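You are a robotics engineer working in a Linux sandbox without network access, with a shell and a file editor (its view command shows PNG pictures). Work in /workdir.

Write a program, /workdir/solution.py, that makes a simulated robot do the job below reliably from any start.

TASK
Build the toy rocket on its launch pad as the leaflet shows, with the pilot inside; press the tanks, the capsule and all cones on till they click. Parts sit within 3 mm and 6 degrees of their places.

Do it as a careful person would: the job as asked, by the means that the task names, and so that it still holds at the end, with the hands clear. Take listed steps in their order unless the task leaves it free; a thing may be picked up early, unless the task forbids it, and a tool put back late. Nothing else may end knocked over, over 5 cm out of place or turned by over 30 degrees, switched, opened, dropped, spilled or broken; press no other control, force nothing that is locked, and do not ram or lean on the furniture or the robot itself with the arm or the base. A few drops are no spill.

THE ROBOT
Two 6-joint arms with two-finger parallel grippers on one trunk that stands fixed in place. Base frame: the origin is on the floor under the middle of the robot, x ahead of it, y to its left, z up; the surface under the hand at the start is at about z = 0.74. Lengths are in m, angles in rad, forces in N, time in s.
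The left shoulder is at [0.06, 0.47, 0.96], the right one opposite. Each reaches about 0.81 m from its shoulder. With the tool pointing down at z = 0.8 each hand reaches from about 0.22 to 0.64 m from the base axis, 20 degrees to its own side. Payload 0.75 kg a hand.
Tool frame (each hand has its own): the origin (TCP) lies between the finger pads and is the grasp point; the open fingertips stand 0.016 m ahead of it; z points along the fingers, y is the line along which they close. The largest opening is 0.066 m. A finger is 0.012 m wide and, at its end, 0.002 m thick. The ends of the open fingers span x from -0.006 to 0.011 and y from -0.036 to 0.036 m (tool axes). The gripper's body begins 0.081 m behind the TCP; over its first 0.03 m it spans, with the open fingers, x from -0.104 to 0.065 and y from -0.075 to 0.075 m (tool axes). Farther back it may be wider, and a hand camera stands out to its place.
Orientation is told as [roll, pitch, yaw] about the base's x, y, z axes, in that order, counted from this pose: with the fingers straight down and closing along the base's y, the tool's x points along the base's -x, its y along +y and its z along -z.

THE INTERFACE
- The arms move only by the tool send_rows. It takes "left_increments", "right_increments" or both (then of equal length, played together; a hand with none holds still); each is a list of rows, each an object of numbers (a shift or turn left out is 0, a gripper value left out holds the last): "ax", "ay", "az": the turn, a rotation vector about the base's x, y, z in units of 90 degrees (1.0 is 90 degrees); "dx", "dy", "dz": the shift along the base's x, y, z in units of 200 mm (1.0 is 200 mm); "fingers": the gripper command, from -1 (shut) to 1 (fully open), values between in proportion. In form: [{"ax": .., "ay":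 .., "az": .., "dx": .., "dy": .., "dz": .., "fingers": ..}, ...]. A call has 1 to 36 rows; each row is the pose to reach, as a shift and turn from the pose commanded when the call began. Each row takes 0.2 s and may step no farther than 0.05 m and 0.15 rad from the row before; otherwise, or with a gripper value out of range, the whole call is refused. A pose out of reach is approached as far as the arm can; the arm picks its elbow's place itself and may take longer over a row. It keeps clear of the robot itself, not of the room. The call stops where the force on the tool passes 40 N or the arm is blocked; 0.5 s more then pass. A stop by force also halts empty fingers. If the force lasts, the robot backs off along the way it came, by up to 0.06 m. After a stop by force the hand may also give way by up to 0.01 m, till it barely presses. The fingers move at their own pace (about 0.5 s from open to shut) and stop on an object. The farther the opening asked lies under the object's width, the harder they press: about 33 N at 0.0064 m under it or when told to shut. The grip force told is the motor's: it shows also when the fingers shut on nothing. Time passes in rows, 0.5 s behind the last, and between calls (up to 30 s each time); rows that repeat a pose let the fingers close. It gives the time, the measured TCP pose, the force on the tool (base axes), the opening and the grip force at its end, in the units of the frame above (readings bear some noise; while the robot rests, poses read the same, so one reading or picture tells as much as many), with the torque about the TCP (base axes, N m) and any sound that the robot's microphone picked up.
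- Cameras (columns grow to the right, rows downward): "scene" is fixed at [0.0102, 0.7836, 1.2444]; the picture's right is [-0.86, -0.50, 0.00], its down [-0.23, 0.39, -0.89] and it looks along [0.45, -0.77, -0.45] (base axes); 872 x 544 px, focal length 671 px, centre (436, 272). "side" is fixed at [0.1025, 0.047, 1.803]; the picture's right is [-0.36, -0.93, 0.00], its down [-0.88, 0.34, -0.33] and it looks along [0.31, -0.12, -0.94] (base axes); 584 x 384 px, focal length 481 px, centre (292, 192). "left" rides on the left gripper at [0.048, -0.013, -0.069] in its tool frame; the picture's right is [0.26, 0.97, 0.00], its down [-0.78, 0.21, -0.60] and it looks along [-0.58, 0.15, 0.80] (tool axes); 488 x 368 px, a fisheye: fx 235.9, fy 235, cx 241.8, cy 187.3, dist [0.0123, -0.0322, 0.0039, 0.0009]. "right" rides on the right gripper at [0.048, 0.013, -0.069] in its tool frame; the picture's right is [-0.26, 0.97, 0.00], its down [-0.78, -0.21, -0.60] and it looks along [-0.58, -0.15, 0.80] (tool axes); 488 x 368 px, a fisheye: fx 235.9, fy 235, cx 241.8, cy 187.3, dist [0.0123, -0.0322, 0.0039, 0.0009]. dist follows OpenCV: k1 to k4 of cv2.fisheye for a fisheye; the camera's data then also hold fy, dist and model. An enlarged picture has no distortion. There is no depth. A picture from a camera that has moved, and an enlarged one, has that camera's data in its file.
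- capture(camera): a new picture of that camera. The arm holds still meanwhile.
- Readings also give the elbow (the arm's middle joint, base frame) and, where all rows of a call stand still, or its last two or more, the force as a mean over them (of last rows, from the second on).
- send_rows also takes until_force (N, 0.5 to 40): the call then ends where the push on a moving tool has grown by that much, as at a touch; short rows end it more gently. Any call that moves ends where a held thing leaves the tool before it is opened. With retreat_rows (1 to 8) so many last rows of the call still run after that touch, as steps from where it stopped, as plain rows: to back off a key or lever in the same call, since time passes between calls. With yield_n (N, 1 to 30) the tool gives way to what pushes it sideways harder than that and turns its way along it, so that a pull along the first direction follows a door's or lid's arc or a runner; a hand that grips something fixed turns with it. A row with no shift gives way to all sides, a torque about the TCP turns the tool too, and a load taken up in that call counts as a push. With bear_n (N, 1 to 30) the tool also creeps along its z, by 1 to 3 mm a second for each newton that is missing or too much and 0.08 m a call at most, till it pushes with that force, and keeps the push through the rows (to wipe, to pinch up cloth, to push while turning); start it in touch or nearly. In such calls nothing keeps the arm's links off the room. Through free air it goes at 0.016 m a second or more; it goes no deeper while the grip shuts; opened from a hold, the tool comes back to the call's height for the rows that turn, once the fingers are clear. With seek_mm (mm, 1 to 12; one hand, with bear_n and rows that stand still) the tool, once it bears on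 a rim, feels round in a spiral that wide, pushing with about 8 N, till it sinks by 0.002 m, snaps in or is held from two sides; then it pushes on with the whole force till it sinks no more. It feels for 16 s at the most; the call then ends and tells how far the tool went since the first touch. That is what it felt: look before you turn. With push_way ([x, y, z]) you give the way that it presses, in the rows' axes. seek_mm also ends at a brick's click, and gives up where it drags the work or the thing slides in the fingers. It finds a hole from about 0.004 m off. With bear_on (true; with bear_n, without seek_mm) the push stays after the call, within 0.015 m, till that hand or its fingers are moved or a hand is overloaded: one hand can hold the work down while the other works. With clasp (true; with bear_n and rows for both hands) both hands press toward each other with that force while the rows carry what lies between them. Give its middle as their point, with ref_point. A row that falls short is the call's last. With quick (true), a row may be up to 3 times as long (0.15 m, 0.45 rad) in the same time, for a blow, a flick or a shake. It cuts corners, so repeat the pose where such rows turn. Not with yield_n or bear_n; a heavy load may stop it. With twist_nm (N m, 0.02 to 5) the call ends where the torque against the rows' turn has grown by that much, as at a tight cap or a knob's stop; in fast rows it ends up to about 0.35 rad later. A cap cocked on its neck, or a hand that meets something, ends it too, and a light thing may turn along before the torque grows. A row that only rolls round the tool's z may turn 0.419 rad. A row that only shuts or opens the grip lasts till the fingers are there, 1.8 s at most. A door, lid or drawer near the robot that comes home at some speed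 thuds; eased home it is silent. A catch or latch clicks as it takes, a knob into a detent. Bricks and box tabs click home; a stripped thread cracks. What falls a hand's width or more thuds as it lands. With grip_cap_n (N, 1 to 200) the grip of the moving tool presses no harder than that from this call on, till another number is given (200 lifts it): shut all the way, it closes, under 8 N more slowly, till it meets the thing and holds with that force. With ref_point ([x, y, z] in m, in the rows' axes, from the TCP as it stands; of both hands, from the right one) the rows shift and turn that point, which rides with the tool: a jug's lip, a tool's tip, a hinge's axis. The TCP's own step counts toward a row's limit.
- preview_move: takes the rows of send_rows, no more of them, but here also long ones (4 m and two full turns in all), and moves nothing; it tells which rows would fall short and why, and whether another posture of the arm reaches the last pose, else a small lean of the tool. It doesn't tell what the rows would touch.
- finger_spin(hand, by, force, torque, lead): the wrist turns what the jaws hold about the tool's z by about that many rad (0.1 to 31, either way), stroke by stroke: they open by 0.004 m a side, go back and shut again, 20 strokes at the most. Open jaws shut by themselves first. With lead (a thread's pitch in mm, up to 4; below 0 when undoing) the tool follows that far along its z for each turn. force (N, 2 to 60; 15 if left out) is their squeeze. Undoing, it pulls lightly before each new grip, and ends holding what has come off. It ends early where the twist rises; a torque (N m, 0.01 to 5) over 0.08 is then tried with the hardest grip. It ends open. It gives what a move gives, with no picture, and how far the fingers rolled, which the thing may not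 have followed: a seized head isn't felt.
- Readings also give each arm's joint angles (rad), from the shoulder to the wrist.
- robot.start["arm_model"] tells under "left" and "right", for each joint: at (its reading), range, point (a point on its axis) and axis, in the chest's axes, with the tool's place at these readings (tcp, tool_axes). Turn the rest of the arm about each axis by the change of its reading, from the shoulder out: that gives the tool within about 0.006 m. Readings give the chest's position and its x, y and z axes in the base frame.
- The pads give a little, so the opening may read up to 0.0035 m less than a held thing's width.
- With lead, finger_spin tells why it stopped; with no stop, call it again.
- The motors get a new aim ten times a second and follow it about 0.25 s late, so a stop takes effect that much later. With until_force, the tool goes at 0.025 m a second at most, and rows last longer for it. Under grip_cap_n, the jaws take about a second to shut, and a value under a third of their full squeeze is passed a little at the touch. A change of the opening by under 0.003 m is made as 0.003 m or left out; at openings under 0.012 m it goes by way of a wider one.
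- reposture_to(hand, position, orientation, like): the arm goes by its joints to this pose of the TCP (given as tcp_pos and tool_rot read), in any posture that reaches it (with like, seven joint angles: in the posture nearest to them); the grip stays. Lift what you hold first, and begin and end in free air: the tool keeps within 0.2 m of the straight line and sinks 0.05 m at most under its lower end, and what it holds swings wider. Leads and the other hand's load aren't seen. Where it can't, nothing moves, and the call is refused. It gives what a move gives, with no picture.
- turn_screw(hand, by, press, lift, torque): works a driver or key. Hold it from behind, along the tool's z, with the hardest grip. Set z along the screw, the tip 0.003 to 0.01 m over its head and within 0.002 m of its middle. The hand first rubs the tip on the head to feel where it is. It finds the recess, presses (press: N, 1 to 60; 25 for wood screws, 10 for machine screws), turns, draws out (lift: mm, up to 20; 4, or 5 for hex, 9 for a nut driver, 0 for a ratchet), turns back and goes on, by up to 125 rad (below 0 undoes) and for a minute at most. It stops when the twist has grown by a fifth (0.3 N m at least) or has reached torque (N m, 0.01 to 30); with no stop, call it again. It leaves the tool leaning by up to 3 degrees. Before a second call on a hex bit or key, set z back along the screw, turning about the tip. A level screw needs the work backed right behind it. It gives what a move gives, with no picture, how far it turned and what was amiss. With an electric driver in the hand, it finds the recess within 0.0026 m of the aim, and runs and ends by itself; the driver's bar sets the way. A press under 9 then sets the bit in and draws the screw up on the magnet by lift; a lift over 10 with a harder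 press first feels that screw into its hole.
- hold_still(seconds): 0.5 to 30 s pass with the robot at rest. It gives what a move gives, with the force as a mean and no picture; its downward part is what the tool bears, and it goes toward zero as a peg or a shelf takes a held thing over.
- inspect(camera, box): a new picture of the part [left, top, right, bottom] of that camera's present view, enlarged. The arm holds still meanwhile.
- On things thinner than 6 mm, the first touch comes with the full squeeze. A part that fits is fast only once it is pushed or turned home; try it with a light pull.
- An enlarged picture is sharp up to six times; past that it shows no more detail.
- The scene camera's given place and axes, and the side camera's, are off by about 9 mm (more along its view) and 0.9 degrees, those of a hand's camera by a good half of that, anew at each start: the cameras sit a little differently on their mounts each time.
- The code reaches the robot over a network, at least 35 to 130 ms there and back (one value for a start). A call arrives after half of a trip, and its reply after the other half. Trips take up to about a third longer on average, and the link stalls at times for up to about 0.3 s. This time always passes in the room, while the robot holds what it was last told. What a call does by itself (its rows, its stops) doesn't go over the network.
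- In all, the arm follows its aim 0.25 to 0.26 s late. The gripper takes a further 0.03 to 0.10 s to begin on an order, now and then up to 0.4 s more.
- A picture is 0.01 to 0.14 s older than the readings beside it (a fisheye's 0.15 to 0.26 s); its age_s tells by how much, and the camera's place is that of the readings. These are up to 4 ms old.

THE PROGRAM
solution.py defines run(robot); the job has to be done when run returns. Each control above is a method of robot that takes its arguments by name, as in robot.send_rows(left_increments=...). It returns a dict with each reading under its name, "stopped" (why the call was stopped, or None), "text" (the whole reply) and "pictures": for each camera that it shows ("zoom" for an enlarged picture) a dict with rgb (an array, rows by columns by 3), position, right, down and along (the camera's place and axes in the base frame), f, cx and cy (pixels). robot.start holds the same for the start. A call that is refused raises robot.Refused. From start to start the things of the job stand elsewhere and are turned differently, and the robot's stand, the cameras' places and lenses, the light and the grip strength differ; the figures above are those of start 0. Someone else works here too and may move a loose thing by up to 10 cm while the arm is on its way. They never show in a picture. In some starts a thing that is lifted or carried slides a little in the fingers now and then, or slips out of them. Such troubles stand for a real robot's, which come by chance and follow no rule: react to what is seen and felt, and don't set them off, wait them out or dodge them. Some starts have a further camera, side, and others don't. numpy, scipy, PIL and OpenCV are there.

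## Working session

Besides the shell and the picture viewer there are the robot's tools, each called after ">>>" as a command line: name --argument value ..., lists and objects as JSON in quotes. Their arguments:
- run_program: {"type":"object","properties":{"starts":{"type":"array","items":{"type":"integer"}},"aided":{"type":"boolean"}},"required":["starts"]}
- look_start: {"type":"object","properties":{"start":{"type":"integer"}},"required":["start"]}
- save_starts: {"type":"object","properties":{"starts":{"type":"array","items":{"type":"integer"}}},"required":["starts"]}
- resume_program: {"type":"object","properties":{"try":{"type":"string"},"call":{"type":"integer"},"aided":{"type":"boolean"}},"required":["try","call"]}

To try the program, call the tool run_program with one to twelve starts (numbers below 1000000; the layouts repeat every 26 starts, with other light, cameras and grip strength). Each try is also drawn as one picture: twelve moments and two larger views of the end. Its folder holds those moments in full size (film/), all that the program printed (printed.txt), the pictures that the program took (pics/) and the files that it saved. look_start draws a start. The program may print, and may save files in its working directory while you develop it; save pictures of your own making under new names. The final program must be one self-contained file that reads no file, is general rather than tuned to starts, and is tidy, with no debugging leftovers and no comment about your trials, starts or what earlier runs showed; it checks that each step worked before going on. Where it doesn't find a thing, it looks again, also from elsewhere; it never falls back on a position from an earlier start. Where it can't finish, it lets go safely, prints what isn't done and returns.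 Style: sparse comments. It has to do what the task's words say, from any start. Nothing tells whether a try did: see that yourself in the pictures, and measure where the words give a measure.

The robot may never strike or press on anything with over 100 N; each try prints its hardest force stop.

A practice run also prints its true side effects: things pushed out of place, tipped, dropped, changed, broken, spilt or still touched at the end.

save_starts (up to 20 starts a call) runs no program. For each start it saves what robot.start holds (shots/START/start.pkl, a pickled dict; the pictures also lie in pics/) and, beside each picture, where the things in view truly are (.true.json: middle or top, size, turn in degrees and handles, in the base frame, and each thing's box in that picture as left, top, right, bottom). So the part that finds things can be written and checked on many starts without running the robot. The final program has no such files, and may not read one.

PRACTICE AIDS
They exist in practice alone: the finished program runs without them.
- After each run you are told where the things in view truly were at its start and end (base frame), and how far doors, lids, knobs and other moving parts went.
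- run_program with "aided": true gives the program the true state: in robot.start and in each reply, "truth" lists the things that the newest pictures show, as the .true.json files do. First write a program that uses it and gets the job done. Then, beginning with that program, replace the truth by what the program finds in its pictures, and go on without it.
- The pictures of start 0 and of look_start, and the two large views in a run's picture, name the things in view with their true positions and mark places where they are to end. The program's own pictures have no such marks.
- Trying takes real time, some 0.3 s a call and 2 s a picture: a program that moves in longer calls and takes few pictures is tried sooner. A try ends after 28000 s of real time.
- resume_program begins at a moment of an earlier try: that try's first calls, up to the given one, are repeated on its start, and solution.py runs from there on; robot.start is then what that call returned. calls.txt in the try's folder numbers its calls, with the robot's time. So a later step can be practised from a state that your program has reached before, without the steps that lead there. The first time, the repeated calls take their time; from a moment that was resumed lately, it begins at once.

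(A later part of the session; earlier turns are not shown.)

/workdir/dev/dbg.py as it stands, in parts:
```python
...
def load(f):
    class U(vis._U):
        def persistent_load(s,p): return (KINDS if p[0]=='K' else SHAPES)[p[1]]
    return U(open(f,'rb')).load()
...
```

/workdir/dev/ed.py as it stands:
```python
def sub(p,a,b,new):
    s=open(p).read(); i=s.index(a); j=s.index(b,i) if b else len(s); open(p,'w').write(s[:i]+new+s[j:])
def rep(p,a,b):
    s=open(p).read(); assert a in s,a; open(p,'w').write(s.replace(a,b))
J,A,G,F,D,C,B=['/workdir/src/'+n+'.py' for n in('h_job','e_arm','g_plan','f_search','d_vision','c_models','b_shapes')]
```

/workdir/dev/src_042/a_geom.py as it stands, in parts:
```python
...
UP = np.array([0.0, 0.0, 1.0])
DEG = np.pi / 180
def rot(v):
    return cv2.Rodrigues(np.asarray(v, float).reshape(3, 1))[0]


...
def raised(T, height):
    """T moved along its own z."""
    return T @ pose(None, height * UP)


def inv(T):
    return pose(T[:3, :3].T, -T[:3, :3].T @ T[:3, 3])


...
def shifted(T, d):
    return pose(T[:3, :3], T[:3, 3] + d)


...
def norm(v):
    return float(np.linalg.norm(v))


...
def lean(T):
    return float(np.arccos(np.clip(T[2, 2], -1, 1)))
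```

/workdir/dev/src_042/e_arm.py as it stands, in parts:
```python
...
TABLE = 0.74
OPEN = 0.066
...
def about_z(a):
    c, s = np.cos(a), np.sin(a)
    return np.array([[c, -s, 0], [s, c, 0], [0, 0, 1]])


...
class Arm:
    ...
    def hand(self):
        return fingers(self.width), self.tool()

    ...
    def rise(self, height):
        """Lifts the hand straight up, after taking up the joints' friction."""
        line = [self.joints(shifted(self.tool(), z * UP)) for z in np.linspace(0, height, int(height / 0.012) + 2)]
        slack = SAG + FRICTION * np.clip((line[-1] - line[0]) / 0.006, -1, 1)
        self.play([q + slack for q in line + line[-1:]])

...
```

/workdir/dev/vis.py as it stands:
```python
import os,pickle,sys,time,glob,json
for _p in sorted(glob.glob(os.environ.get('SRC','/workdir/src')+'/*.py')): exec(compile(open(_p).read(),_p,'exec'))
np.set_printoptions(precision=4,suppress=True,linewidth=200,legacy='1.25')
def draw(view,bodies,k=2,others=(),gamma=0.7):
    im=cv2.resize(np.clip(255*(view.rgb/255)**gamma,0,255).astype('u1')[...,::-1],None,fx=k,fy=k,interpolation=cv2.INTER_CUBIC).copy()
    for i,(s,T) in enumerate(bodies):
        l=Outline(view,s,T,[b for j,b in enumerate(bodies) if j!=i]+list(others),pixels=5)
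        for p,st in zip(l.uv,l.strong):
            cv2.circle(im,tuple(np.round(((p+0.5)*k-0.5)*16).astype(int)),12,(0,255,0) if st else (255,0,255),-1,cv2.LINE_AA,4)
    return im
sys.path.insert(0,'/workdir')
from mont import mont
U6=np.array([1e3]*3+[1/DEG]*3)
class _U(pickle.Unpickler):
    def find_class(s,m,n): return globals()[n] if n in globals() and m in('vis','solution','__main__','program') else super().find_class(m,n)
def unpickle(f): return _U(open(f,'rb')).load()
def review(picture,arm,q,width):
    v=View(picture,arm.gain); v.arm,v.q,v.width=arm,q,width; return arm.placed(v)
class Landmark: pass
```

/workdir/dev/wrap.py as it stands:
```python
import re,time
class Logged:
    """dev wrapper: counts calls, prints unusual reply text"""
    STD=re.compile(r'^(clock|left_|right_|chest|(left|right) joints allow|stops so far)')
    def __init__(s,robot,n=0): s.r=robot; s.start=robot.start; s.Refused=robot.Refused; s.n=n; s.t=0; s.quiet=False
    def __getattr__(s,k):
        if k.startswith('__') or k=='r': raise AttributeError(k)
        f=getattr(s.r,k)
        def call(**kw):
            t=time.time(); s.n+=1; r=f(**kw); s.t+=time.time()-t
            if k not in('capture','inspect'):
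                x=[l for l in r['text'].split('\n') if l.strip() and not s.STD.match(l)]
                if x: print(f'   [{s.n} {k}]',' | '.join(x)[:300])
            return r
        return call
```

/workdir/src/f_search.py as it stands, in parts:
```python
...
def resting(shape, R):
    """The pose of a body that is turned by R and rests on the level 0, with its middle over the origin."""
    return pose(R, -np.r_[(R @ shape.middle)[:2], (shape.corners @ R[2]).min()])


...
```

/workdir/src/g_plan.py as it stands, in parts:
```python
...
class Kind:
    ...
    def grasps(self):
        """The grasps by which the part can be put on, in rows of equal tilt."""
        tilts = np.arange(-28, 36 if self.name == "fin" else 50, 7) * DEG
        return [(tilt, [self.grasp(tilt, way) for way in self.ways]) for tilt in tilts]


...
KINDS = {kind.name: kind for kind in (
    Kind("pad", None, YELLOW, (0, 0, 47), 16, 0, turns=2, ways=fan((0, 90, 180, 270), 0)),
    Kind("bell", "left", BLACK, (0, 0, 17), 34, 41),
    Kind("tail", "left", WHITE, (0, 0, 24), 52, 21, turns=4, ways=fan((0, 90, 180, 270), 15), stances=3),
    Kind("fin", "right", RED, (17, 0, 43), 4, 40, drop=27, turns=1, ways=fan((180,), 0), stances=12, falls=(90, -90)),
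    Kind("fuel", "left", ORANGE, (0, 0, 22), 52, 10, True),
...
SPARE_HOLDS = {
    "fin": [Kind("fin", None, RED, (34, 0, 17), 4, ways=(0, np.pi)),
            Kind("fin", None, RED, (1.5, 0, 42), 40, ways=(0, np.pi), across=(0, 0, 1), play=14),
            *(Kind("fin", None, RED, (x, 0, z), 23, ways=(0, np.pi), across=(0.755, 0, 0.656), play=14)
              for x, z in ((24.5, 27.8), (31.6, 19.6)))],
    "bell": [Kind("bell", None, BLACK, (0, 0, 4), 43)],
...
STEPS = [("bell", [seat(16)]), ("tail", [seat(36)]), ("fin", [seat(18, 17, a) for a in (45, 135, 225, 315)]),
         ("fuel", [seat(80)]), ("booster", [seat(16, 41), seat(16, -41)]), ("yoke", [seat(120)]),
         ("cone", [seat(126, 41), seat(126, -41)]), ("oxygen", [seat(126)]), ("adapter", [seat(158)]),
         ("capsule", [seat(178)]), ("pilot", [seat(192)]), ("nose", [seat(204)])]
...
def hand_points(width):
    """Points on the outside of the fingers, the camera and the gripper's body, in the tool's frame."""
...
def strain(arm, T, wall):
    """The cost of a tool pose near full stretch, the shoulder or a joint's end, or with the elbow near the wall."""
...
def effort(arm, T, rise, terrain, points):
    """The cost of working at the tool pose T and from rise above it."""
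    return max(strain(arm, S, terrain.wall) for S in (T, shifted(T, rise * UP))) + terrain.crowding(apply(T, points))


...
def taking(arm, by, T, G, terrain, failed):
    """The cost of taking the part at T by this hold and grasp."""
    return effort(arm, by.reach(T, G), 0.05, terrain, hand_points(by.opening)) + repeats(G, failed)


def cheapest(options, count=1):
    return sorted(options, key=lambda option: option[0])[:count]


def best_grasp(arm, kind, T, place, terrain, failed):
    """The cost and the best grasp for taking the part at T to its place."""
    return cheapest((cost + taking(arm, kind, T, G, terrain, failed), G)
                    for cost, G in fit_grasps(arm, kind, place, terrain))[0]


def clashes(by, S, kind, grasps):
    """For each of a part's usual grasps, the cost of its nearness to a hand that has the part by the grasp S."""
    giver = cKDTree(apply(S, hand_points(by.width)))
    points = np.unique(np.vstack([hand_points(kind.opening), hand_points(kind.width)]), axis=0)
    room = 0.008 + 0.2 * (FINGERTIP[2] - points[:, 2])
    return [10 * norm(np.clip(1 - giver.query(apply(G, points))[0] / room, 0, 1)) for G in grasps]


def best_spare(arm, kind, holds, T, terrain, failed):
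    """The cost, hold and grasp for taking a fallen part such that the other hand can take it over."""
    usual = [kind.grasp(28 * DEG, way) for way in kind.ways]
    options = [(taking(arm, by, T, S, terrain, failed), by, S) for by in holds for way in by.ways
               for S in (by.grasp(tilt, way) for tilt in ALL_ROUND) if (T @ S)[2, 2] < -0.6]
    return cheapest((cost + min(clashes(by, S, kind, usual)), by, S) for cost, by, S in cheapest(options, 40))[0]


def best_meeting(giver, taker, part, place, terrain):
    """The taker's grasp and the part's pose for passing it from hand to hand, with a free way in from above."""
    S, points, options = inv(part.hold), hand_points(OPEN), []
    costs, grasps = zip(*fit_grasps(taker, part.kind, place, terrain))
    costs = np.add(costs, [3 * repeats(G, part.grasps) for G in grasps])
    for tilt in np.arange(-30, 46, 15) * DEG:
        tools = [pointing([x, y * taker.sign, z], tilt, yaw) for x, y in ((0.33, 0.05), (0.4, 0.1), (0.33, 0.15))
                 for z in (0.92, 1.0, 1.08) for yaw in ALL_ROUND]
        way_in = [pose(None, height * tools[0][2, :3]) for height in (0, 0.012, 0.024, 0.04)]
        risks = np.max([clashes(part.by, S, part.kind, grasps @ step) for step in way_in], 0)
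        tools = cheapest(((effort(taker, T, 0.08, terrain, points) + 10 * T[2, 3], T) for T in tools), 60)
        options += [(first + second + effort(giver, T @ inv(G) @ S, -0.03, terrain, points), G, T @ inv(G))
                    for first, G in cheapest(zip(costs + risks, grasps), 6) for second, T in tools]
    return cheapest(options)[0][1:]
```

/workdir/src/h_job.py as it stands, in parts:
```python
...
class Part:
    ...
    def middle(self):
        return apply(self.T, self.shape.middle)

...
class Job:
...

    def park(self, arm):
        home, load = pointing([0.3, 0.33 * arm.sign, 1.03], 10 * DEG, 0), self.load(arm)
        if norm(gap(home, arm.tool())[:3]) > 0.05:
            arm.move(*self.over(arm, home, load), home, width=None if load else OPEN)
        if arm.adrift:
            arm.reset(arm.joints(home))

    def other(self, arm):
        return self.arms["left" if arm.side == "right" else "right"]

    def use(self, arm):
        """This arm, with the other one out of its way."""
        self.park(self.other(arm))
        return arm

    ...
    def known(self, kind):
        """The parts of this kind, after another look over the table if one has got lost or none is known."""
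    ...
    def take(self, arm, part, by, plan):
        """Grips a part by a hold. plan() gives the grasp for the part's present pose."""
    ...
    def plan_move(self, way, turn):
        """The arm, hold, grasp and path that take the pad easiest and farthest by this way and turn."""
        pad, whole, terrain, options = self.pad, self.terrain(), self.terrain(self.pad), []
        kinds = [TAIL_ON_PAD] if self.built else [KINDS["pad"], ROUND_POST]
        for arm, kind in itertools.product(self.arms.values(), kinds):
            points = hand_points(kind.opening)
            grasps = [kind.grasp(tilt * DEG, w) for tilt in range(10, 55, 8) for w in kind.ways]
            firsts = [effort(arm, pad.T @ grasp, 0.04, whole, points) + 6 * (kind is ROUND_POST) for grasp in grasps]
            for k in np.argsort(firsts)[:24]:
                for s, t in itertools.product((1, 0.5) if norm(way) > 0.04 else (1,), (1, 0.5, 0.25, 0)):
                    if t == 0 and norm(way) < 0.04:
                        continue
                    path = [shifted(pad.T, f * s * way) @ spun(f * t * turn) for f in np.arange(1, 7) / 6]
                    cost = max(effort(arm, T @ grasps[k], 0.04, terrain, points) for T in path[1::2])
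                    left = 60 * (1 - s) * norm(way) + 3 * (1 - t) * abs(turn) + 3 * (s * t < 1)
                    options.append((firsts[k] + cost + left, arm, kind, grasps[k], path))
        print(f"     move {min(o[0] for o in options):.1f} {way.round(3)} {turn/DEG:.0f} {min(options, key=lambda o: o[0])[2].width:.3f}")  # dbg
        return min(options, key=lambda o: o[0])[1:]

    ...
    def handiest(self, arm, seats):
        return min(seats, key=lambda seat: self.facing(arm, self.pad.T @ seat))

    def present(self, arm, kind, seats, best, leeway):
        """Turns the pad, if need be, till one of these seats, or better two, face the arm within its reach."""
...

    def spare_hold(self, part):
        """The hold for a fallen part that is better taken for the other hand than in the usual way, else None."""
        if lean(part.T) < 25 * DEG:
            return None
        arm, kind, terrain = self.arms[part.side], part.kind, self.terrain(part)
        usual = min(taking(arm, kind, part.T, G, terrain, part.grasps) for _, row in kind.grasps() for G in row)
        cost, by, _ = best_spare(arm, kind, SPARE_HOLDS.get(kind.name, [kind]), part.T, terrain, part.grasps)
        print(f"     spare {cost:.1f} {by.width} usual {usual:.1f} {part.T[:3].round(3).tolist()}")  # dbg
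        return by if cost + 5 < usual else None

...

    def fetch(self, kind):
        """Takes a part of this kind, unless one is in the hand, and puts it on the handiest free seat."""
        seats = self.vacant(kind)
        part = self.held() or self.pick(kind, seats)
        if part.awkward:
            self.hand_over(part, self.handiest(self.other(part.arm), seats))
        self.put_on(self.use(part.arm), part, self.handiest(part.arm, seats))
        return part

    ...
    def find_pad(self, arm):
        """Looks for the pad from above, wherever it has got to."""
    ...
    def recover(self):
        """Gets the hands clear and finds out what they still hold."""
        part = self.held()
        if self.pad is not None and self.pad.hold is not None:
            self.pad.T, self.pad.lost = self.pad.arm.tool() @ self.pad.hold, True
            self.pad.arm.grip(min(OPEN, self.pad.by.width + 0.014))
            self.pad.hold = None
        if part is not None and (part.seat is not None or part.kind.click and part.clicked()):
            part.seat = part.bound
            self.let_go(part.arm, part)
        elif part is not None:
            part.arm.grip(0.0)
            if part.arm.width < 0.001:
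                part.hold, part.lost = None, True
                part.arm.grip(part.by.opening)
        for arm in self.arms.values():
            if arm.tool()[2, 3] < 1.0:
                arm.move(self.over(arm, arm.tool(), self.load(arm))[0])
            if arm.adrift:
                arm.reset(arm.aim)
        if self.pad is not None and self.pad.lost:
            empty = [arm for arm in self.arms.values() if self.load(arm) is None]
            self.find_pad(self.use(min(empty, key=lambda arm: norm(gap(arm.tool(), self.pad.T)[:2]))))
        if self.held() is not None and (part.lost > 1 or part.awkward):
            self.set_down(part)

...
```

```bash
cd /workdir; cp -r src dev/src_044; cat > /tmp/x.py <<'E'
from ed import *
sub(J,'    def spare_hold(self, part):','    def fetch(self, kind):','''    def prepare(self, arm, kind, seats):
        """Turns the pad for the fin that this arm is to put on, or for the boosters while the tail can be gripped."""
        if kind.name == "fin":
            self.present(arm, kind, seats, 0.0, 60 * DEG)
        if kind.name == "fuel":
            self.present(self.arms["right"], KINDS["yoke"], dict(STEPS)["yoke"], 90 * DEG, 40 * DEG)

    def spare_hold(self, part):
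        """The side that is to take a part, and the hold if it has fallen and is best taken for the other hand."""
        if lean(part.T) < 25 * DEG:
            return part.side, None
        kind, terrain, options = part.kind, self.terrain(part), []
        for side, arm in self.arms.items():
            usual = min(taking(arm, kind, part.T, G, terrain, part.grasps) for _, row in kind.grasps() for G in row)
            cost, by, _ = best_spare(arm, kind, SPARE_HOLDS.get(kind.name, [kind]), part.T, terrain, part.grasps)
            print(f"     spare {side} {cost:.1f} {by.width} usual {usual:.1f} {part.T[:3].round(3).tolist()}")  # dbg
            change = 3 * (side != part.side)
            options += [(usual + change, side, None), (cost + change + 5, side, by)]
        return cheapest(options)[0][1:]

    def pick(self, kind, seats):
        """Takes up the handiest part of this kind, with the pad turned to suit the arm that is to put it on."""
        def plan(part):
            arm = self.arms[part.side]
            place = self.pad.T @ self.handiest(arm, seats)
            return best_grasp(arm, kind, part.T, place, self.terrain(part), part.grasps)

        def spare_plan():
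            return best_spare(arm, kind, [spare], part.T, self.terrain(part), part.grasps)[2]

        def in_the_way(part):
            return norm((part.middle() - self.pad.T[:3, 3])[:2]) < 0.075

        part = min(self.known(kind), key=lambda p: 0 if in_the_way(p) else plan(p)[0] + 30 * lean(p.T))
        part.side, spare = self.spare_hold(part)
        arm, take_first = self.arms[part.side], in_the_way(part)
        putter = self.other(arm) if spare else arm
        if not take_first:
            self.prepare(putter, kind, seats)
        self.take(self.use(arm), part, spare or kind, spare_plan if spare else lambda: plan(part)[1])
        part.awkward = spare is not None
        arm.rise(0.035)
        if take_first:
            self.prepare(putter, kind, seats)
        return part

''')
rep(J,'''        for arm, kind in itertools.product(self.arms.values(), kinds):
            points = hand_points(kind.opening)''','''        for arm, kind in itertools.product(self.empty(), kinds):
            points = hand_points(kind.opening)''')
rep(J,'''    def park(self, arm):''','''    def empty(self):
        return [arm for arm in self.arms.values() if self.load(arm) is None]

    def park(self, arm):''')
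rep(J,'''            empty = [arm for arm in self.arms.values() if self.load(arm) is None]
            self.find_pad(self.use(min(empty, key=''','''            self.find_pad(self.use(min(self.empty(), key=''')
rep(G,'''def best_meeting(giver, taker, part, place, terrain):''','''def offering(arm, T, terrain):
    """The cost of holding a part out at the tool pose T and of drawing the hand back from it, clear of the trunk."""
    back = raised(T, -0.07)
    cramped = max(0.24 - norm(raised(back, -arm.chain.hand)[:2, 3]), 0) / 0.015
    return effort(arm, T, -0.03, terrain, hand_points(OPEN)) + strain(arm, back, terrain.wall) / 2 + cramped ** 2


def best_meeting(giver, taker, part, place, terrain):''')
rep(G,'effort(giver, T @ inv(G) @ S, -0.03, terrain, points), G','offering(giver, T @ inv(G) @ S, terrain), G')
E
cd dev; PYTHONPATH=. python /tmp/x.py; cat > t_meet4.py <<'E'
from dbg import *
job=load('/workdir/runs/044_start17/ck_78.pkl')
pts=hand_points(OPEN)
cases=[(n,l,y) for n,l in (('cone',110),('pilot',90),('booster',90),('nose',112),('bell',105),('capsule',90),('adapter',180),('oxygen',90),('yoke',180),('fuel',90),('tail',90),('fin',90)) for y in (0,70,180,250)]
def one(c):
    name,lie,yaw=c
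    kind=KINDS[name]; seat=dict(STEPS)[name][0]
    arm=job.arms[kind.side]; taker=job.other(arm)
    T=shifted(resting(kind.shape,about_z(yaw*DEG)@rot([lie*DEG,0,0])),[.38,.2*arm.sign,TABLE]); part=Part(kind,T,kind.side); job.loose=[]; ter=job.terrain()
    t=time.time(); c,by,S=best_spare(arm,kind,SPARE_HOLDS.get(name,[kind]),T,ter,[]); part.by,part.hold=by,inv(S)
    G,M=best_meeting(arm,taker,part,job.pad.T@job.handiest(taker,dict(STEPS)[name]),ter)
    path=[inv(M)@shifted(M@G,h*UP) for h in (0,.012,.024,.04)]
    w=raised(M@S,-.27)[:3,3]
    return f"{name} {lie} {yaw} {time.time()-t:.0f}s cost {c:.1f} clash {np.round(clashes(by,S,kind,path),1)} giver {effort(arm,M@S,-.03,ter,pts):.1f} back {strain(arm,raised(M@S,-.07),ter.wall):.1f} wrist {w.round(2)} r {norm(w[:2]):.2f} taker {effort(taker,M@G,.08,ter,pts):.1f}"
import multiprocessing as mp
with mp.Pool(min(6,os.cpu_count())) as p:
    for l in p.imap(one,cases): print(l,flush=True)
E
nproc; time OMP_NUM_THREADS=1 python t_meet4.py > /tmp/new.txt; SRC=/workdir/dev/src_044 OMP_NUM_THREADS=1 python t_meet4.py > /tmp/old.txt; paste -d'\n' /tmp/old.txt /tmp/new.txt | cut -c1-150
```

```text
2
cone 110 0 3s cost 6.3 clash [1.4 0.  0.  0. ] giver 2.1 back 2.0 wrist [ 0.17 -0.11  0.9 ] r 0.20 taker 0.2
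cone 110 0 3s cost 6.3 clash [1.4 0.  0.  0. ] giver 3.4 back 1.7 wrist [ 0.4  -0.13  0.9 ] r 0.42 taker 0.1
cone 110 70 3s cost 7.9 clash [1.2 2.4 0.  0. ] giver 2.6 back 2.1 wrist [ 0.35 -0.19  0.84] r 0.40 taker 1.2
cone 110 70 3s cost 7.9 clash [1.2 2.4 0.  0. ] giver 2.6 back 2.1 wrist [ 0.35 -0.19  0.84] r 0.40 taker 1.2
cone 110 180 3s cost 8.3 clash [1.4 0.  0.  0. ] giver 2.1 back 2.0 wrist [ 0.17 -0.11  0.9 ] r 0.20 taker 0.2
cone 110 180 3s cost 8.3 clash [1.4 0.  0.  0. ] giver 3.4 back 1.7 wrist [ 0.4  -0.13  0.9 ] r 0.42 taker 0.1
cone 110 250 3s cost 7.5 clash [1.4 0.  0.  0. ] giver 2.1 back 2.0 wrist [ 0.17 -0.11  0.9 ] r 0.20 taker 0.2
cone 110 250 3s cost 7.5 clash [1.4 0.  0.  0. ] giver 3.4 back 1.7 wrist [ 0.4  -0.13  0.9 ] r 0.42 taker 0.1
pilot 90 0 3s cost 35.3 clash [0. 0. 0. 0.] giver 1.2 back 1.2 wrist [0.4  0.11 1.09] r 0.42 taker 0.5
pilot 90 0 3s cost 35.3 clash [0. 0. 0. 0.] giver 1.2 back 1.2 wrist [0.4  0.11 1.09] r 0.42 taker 0.5
pilot 90 70 3s cost 35.2 clash [0. 0. 0. 0.] giver 1.2 back 1.2 wrist [0.4  0.11 1.09] r 0.42 taker 0.5
pilot 90 70 3s cost 35.2 clash [0. 0. 0. 0.] giver 1.2 back 1.2 wrist [0.4  0.11 1.09] r 0.42 taker 0.5
pilot 90 180 2s cost 31.0 clash [0. 0. 0. 0.] giver 1.2 back 1.2 wrist [0.49 0.18 0.94] r 0.52 taker 0.1
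pilot 90 180 3s cost 31.0 clash [0. 0. 0. 0.] giver 1.2 back 1.2 wrist [0.49 0.18 0.94] r 0.52 taker 0.1
pilot 90 250 2s cost 35.2 clash [0. 0. 0. 0.] giver 1.0 back 0.9 wrist [0.4  0.23 0.93] r 0.46 taker 0.2
pilot 90 250 3s cost 35.2 clash [0. 0. 0. 0.] giver 1.0 back 0.9 wrist [0.4  0.23 0.93] r 0.46 taker 0.2
booster 90 0 2s cost 0.8 clash [0. 0. 0. 0.] giver 0.9 back 0.8 wrist [ 0.47 -0.2   0.97] r 0.52 taker 0.1
booster 90 0 3s cost 0.8 clash [0. 0. 0. 0.] giver 0.9 back 0.8 wrist [ 0.47 -0.2   0.97] r 0.52 taker 0.1
booster 90 70 2s cost 2.4 clash [0. 0. 0. 0.] giver 0.6 back 0.5 wrist [ 0.4  -0.11  1.06] r 0.42 taker 1.0
booster 90 70 3s cost 2.4 clash [0. 0. 0. 0.] giver 0.6 back 0.5 wrist [ 0.4  -0.11  1.06] r 0.42 taker 1.0
booster 90 180 2s cost 1.1 clash [0. 0. 0. 0.] giver 1.0 back 0.9 wrist [ 0.41 -0.15  1.03] r 0.43 taker 1.0
booster 90 180 3s cost 1.1 clash [0. 0. 0. 0.] giver 1.0 back 0.9 wrist [ 0.41 -0.15  1.03] r 0.43 taker 1.0
booster 90 250 3s cost 2.1 clash [0. 0. 0. 0.] giver 1.2 back 1.1 wrist [ 0.4  -0.23  0.9 ] r 0.46 taker 0.2
booster 90 250 3s cost 2.1 clash [0. 0. 0. 0.] giver 1.2 back 1.1 wrist [ 0.4  -0.23  0.9 ] r 0.46 taker 0.2
nose 112 0 2s cost 0.7 clash [0. 0. 0. 0.] giver 2.1 back 1.8 wrist [0.4  0.2  0.86] r 0.45 taker 1.2
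nose 112 0 3s cost 0.7 clash [0. 0. 0. 0.] giver 2.1 back 1.8 wrist [0.4  0.2  0.86] r 0.45 taker 1.2
nose 112 70 3s cost 3.0 clash [1.5 0.  0.  0. ] giver 2.0 back 1.9 wrist [0.39 0.23 0.87] r 0.45 taker 0.7
nose 112 70 3s cost 3.0 clash [1.5 0.  0.  0. ] giver 2.0 back 1.9 wrist [0.39 0.23 0.87] r 0.45 taker 0.7
nose 112 180 2s cost 0.1 clash [0. 0. 0. 0.] giver 2.2 back 2.1 wrist [0.33 0.12 0.9 ] r 0.35 taker 0.6
nose 112 180 3s cost 0.1 clash [0. 0. 0. 0.] giver 1.3 back 1.2 wrist [0.41 0.21 0.9 ] r 0.46 taker 1.5
nose 112 250 2s cost 0.0 clash [0. 0. 0. 0.] giver 2.2 back 2.1 wrist [0.33 0.12 0.9 ] r 0.35 taker 0.6
nose 112 250 3s cost 0.0 clash [0. 0. 0. 0.] giver 1.3 back 1.2 wrist [0.41 0.21 0.9 ] r 0.46 taker 1.5
bell 105 0 3s cost 0.2 clash [0. 0. 0. 0.] giver 1.8 back 1.8 wrist [0.14 0.01 0.95] r 0.14 taker 0.7
bell 105 0 3s cost 0.2 clash [0. 0. 0. 0.] giver 2.0 back 1.3 wrist [0.5  0.18 0.95] r 0.53 taker 0.8
bell 105 70 3s cost 0.2 clash [0. 0. 0. 0.] giver 1.8 back 1.8 wrist [0.14 0.01 0.95] r 0.14 taker 0.7
bell 105 70 3s cost 0.2 clash [0. 0. 0. 0.] giver 2.0 back 1.3 wrist [0.5  0.18 0.95] r 0.53 taker 0.8
bell 105 180 2s cost 0.1 clash [0. 0. 0. 0.] giver 1.3 back 1.2 wrist [0.4  0.22 0.96] r 0.45 taker 0.1
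bell 105 180 3s cost 0.1 clash [0. 0. 0. 0.] giver 1.3 back 1.2 wrist [0.4  0.22 0.96] r 0.45 taker 0.1
bell 105 250 2s cost 0.0 clash [0. 0. 0. 0.] giver 1.5 back 1.3 wrist [0.37 0.21 0.87] r 0.42 taker 0.2
bell 105 250 3s cost 0.0 clash [0. 0. 0. 0.] giver 1.1 back 0.9 wrist [0.46 0.2  0.92] r 0.50 taker 0.6
capsule 90 0 2s cost 2.1 clash [0. 0. 0. 0.] giver 1.9 back 1.8 wrist [0.4  0.22 0.91] r 0.46 taker 1.2
capsule 90 0 3s cost 2.1 clash [0. 0. 0. 0.] giver 2.0 back 1.4 wrist [0.47 0.19 0.91] r 0.50 taker 1.2
capsule 90 70 3s cost 7.6 clash [1.4 0.  0.  0. ] giver 1.6 back 1.5 wrist [0.18 0.06 0.92] r 0.19 taker 0.0
capsule 90 70 3s cost 7.6 clash [1.4 0.  0.  0. ] giver 1.0 back 1.0 wrist [0.44 0.2  0.92] r 0.49 taker 0.9
capsule 90 180 2s cost 2.0 clash [0.1 0.  0.  0. ] giver 1.6 back 1.5 wrist [0.13 0.09 0.85] r 0.16 taker 0.0
capsule 90 180 3s cost 2.0 clash [0.1 0.  0.  0. ] giver 1.8 back 1.5 wrist [0.36 0.19 0.85] r 0.40 taker 0.5
capsule 90 250 2s cost 2.0 clash [0.1 0.  0.  0. ] giver 1.6 back 1.5 wrist [0.13 0.09 0.85] r 0.16 taker 0.0
capsule 90 250 3s cost 2.0 clash [0.1 0.  0.  0. ] giver 1.8 back 1.5 wrist [0.36 0.19 0.85] r 0.40 taker 0.5
adapter 180 0 3s cost 0.0 clash [0. 0. 0. 0.] giver 2.6 back 2.6 wrist [0.33 0.2  0.85] r 0.39 taker 1.2
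adapter 180 0 3s cost 0.0 clash [0. 0. 0. 0.] giver 2.6 back 2.6 wrist [0.33 0.2  0.85] r 0.39 taker 1.2
adapter 180 70 3s cost 0.0 clash [0. 0. 0. 0.] giver 4.2 back 3.2 wrist [0.33 0.18 0.81] r 0.38 taker 1.5
adapter 180 70 3s cost 0.0 clash [0. 0. 0. 0.] giver 4.2 back 3.2 wrist [0.33 0.18 0.81] r 0.38 taker 1.5
adapter 180 180 3s cost 0.0 clash [0. 0. 0. 0.] giver 2.6 back 2.3 wrist [0.34 0.19 0.84] r 0.39 taker 1.2
adapter 180 180 3s cost 0.0 clash [0. 0. 0. 0.] giver 2.6 back 2.3 wrist [0.34 0.19 0.84] r 0.39 taker 1.2
adapter 180 250 3s cost 0.0 clash [0. 0. 0. 0.] giver 4.3 back 3.4 wrist [0.33 0.18 0.81] r 0.37 taker 1.5
adapter 180 250 3s cost 0.0 clash [0. 0. 0. 0.] giver 4.3 back 3.4 wrist [0.33 0.18 0.81] r 0.37 taker 1.5
oxygen 90 0 2s cost 0.8 clash [0. 0. 0. 0.] giver 1.7 back 1.5 wrist [0.38 0.23 0.87] r 0.45 taker 0.7
oxygen 90 0 3s cost 0.8 clash [0. 0. 0. 0.] giver 1.7 back 1.5 wrist [0.38 0.23 0.87] r 0.45 taker 0.7
oxygen 90 70 3s cost 1.4 clash [0. 0. 0. 0.] giver 1.0 back 0.8 wrist [0.44 0.21 0.92] r 0.49 taker 0.9
oxygen 90 70 3s cost 1.4 clash [0. 0. 0. 0.] giver 1.0 back 0.8 wrist [0.44 0.21 0.92] r 0.49 taker 0.9
oxygen 90 180 3s cost 0.1 clash [0. 0. 0. 0.] giver 1.0 back 0.8 wrist [0.44 0.21 0.92] r 0.49 taker 0.9
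oxygen 90 180 3s cost 0.1 clash [0. 0. 0. 0.] giver 1.0 back 0.8 wrist [0.44 0.21 0.92] r 0.49 taker 0.9
oxygen 90 250 3s cost 0.0 clash [0. 0. 0. 0.] giver 1.0 back 0.8 wrist [0.44 0.21 0.92] r 0.49 taker 0.9
oxygen 90 250 3s cost 0.0 clash [0. 0. 0. 0.] giver 1.0 back 0.8 wrist [0.44 0.21 0.92] r 0.49 taker 0.9
yoke 180 0 2s cost 39.9 clash [0. 0. 0. 0.] giver 1.7 back 1.5 wrist [ 0.36 -0.24  0.89] r 0.43 taker 0.8
yoke 180 0 2s cost 39.9 clash [0. 0. 0. 0.] giver 1.7 back 1.5 wrist [ 0.36 -0.24  0.89] r 0.43 taker 0.8
yoke 180 70 2s cost 42.4 clash [0. 0. 0. 0.] giver 2.7 back 2.6 wrist [ 0.31 -0.23  0.84] r 0.39 taker 0.8
yoke 180 70 2s cost 42.4 clash [0. 0. 0. 0.] giver 1.5 back 1.4 wrist [ 0.45 -0.2   0.92] r 0.50 taker 1.4
yoke 180 180 2s cost 39.9 clash [0. 0. 0. 0.] giver 1.7 back 1.5 wrist [ 0.36 -0.24  0.89] r 0.43 taker 0.8
yoke 180 180 2s cost 39.9 clash [0. 0. 0. 0.] giver 1.7 back 1.5 wrist [ 0.36 -0.24  0.89] r 0.43 taker 0.8
yoke 180 250 2s cost 42.4 clash [0. 0. 0. 0.] giver 2.7 back 2.6 wrist [ 0.31 -0.23  0.84] r 0.39 taker 0.8
yoke 180 250 2s cost 42.4 clash [0. 0. 0. 0.] giver 1.5 back 1.4 wrist [ 0.45 -0.2   0.92] r 0.50 taker 1.4
fuel 90 0 3s cost 0.8 clash [0. 0. 0. 0.] giver 1.7 back 1.5 wrist [0.38 0.23 0.87] r 0.45 taker 0.7
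fuel 90 0 3s cost 0.8 clash [0. 0. 0. 0.] giver 1.7 back 1.5 wrist [0.38 0.23 0.87] r 0.45 taker 0.7
fuel 90 70 3s cost 1.4 clash [0. 0. 0. 0.] giver 1.0 back 0.8 wrist [0.44 0.21 0.92] r 0.49 taker 0.9
fuel 90 70 3s cost 1.4 clash [0. 0. 0. 0.] giver 1.0 back 0.8 wrist [0.44 0.21 0.92] r 0.49 taker 0.9
fuel 90 180 3s cost 0.1 clash [0. 0. 0. 0.] giver 1.0 back 0.8 wrist [0.44 0.21 0.92] r 0.49 taker 0.9
fuel 90 180 3s cost 0.1 clash [0. 0. 0. 0.] giver 1.0 back 0.8 wrist [0.44 0.21 0.92] r 0.49 taker 0.9
fuel 90 250 3s cost 0.0 clash [0. 0. 0. 0.] giver 1.0 back 0.8 wrist [0.44 0.21 0.92] r 0.49 taker 0.9
fuel 90 250 3s cost 0.0 clash [0. 0. 0. 0.] giver 1.0 back 0.8 wrist [0.44 0.21 0.92] r 0.49 taker 0.9
tail 90 0 2s cost 0.8 clash [0. 0. 0. 0.] giver 1.6 back 1.5 wrist [0.13 0.09 0.85] r 0.16 taker 0.0
tail 90 0 2s cost 0.8 clash [0. 0. 0. 0.] giver 1.0 back 0.8 wrist [0.49 0.18 0.95] r 0.52 taker 1.0
tail 90 70 2s cost 1.4 clash [0. 0. 0. 0.] giver 1.5 back 1.4 wrist [0.44 0.21 0.92] r 0.49 taker 0.7
tail 90 70 2s cost 1.4 clash [0. 0. 0. 0.] giver 1.5 back 1.4 wrist [0.44 0.21 0.92] r 0.49 taker 0.7
tail 90 180 2s cost 0.1 clash [0. 0. 0. 0.] giver 1.0 back 0.8 wrist [0.44 0.21 0.92] r 0.49 taker 0.9
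tail 90 180 2s cost 0.1 clash [0. 0. 0. 0.] giver 1.0 back 0.8 wrist [0.44 0.21 0.92] r 0.49 taker 0.9
tail 90 250 2s cost 0.0 clash [0. 0. 0. 0.] giver 1.0 back 0.8 wrist [0.44 0.21 0.92] r 0.49 taker 0.9
tail 90 250 2s cost 0.0 clash [0. 0. 0. 0.] giver 1.0 back 0.8 wrist [0.44 0.21 0.92] r 0.49 taker 0.9
fin 90 0 1s cost 43.4 clash [0. 0. 0. 0.] giver 1.0 back 0.9 wrist [0.07 0.01 0.95] r 0.07 taker 0.2
fin 90 0 2s cost 43.4 clash [0. 0. 0. 0.] giver 2.2 back 2.1 wrist [ 0.43 -0.23  0.91] r 0.48 taker 0.7
fin 90 70 1s cost 37.8 clash [0. 0. 0. 0.] giver 1.0 back 0.9 wrist [ 0.44 -0.23  0.91] r 0.50 taker 0.8
fin 90 70 1s cost 37.8 clash [0. 0. 0. 0.] giver 1.0 back 0.9 wrist [ 0.44 -0.23  0.91] r 0.50 taker 0.8
fin 90 180 1s cost 43.8 clash [6.2 3.1 0.  0. ] giver 1.7 back 1.6 wrist [ 0.34 -0.24  0.87] r 0.42 taker 0.1
fin 90 180 2s cost 43.8 clash [6.2 3.1 0.  0. ] giver 1.7 back 1.6 wrist [ 0.34 -0.24  0.87] r 0.42 taker 0.1
fin 90 250 1s cost 48.6 clash [5.4 1.9 0.  0. ] giver 1.3 back 1.3 wrist [0.08 0.   0.95] r 0.08 taker 0.2
fin 90 250 2s cost 48.6 clash [5.4 1.9 0.  0. ] giver 2.6 back 2.5 wrist [ 0.34 -0.24  0.87] r 0.41 taker 0.1
real	1m8.307s
user	2m14.396s
sys	0m0.142s
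```

```bash
cd /workdir; cp dev/main_slip.py solution.py
```

```text
(no output)
```

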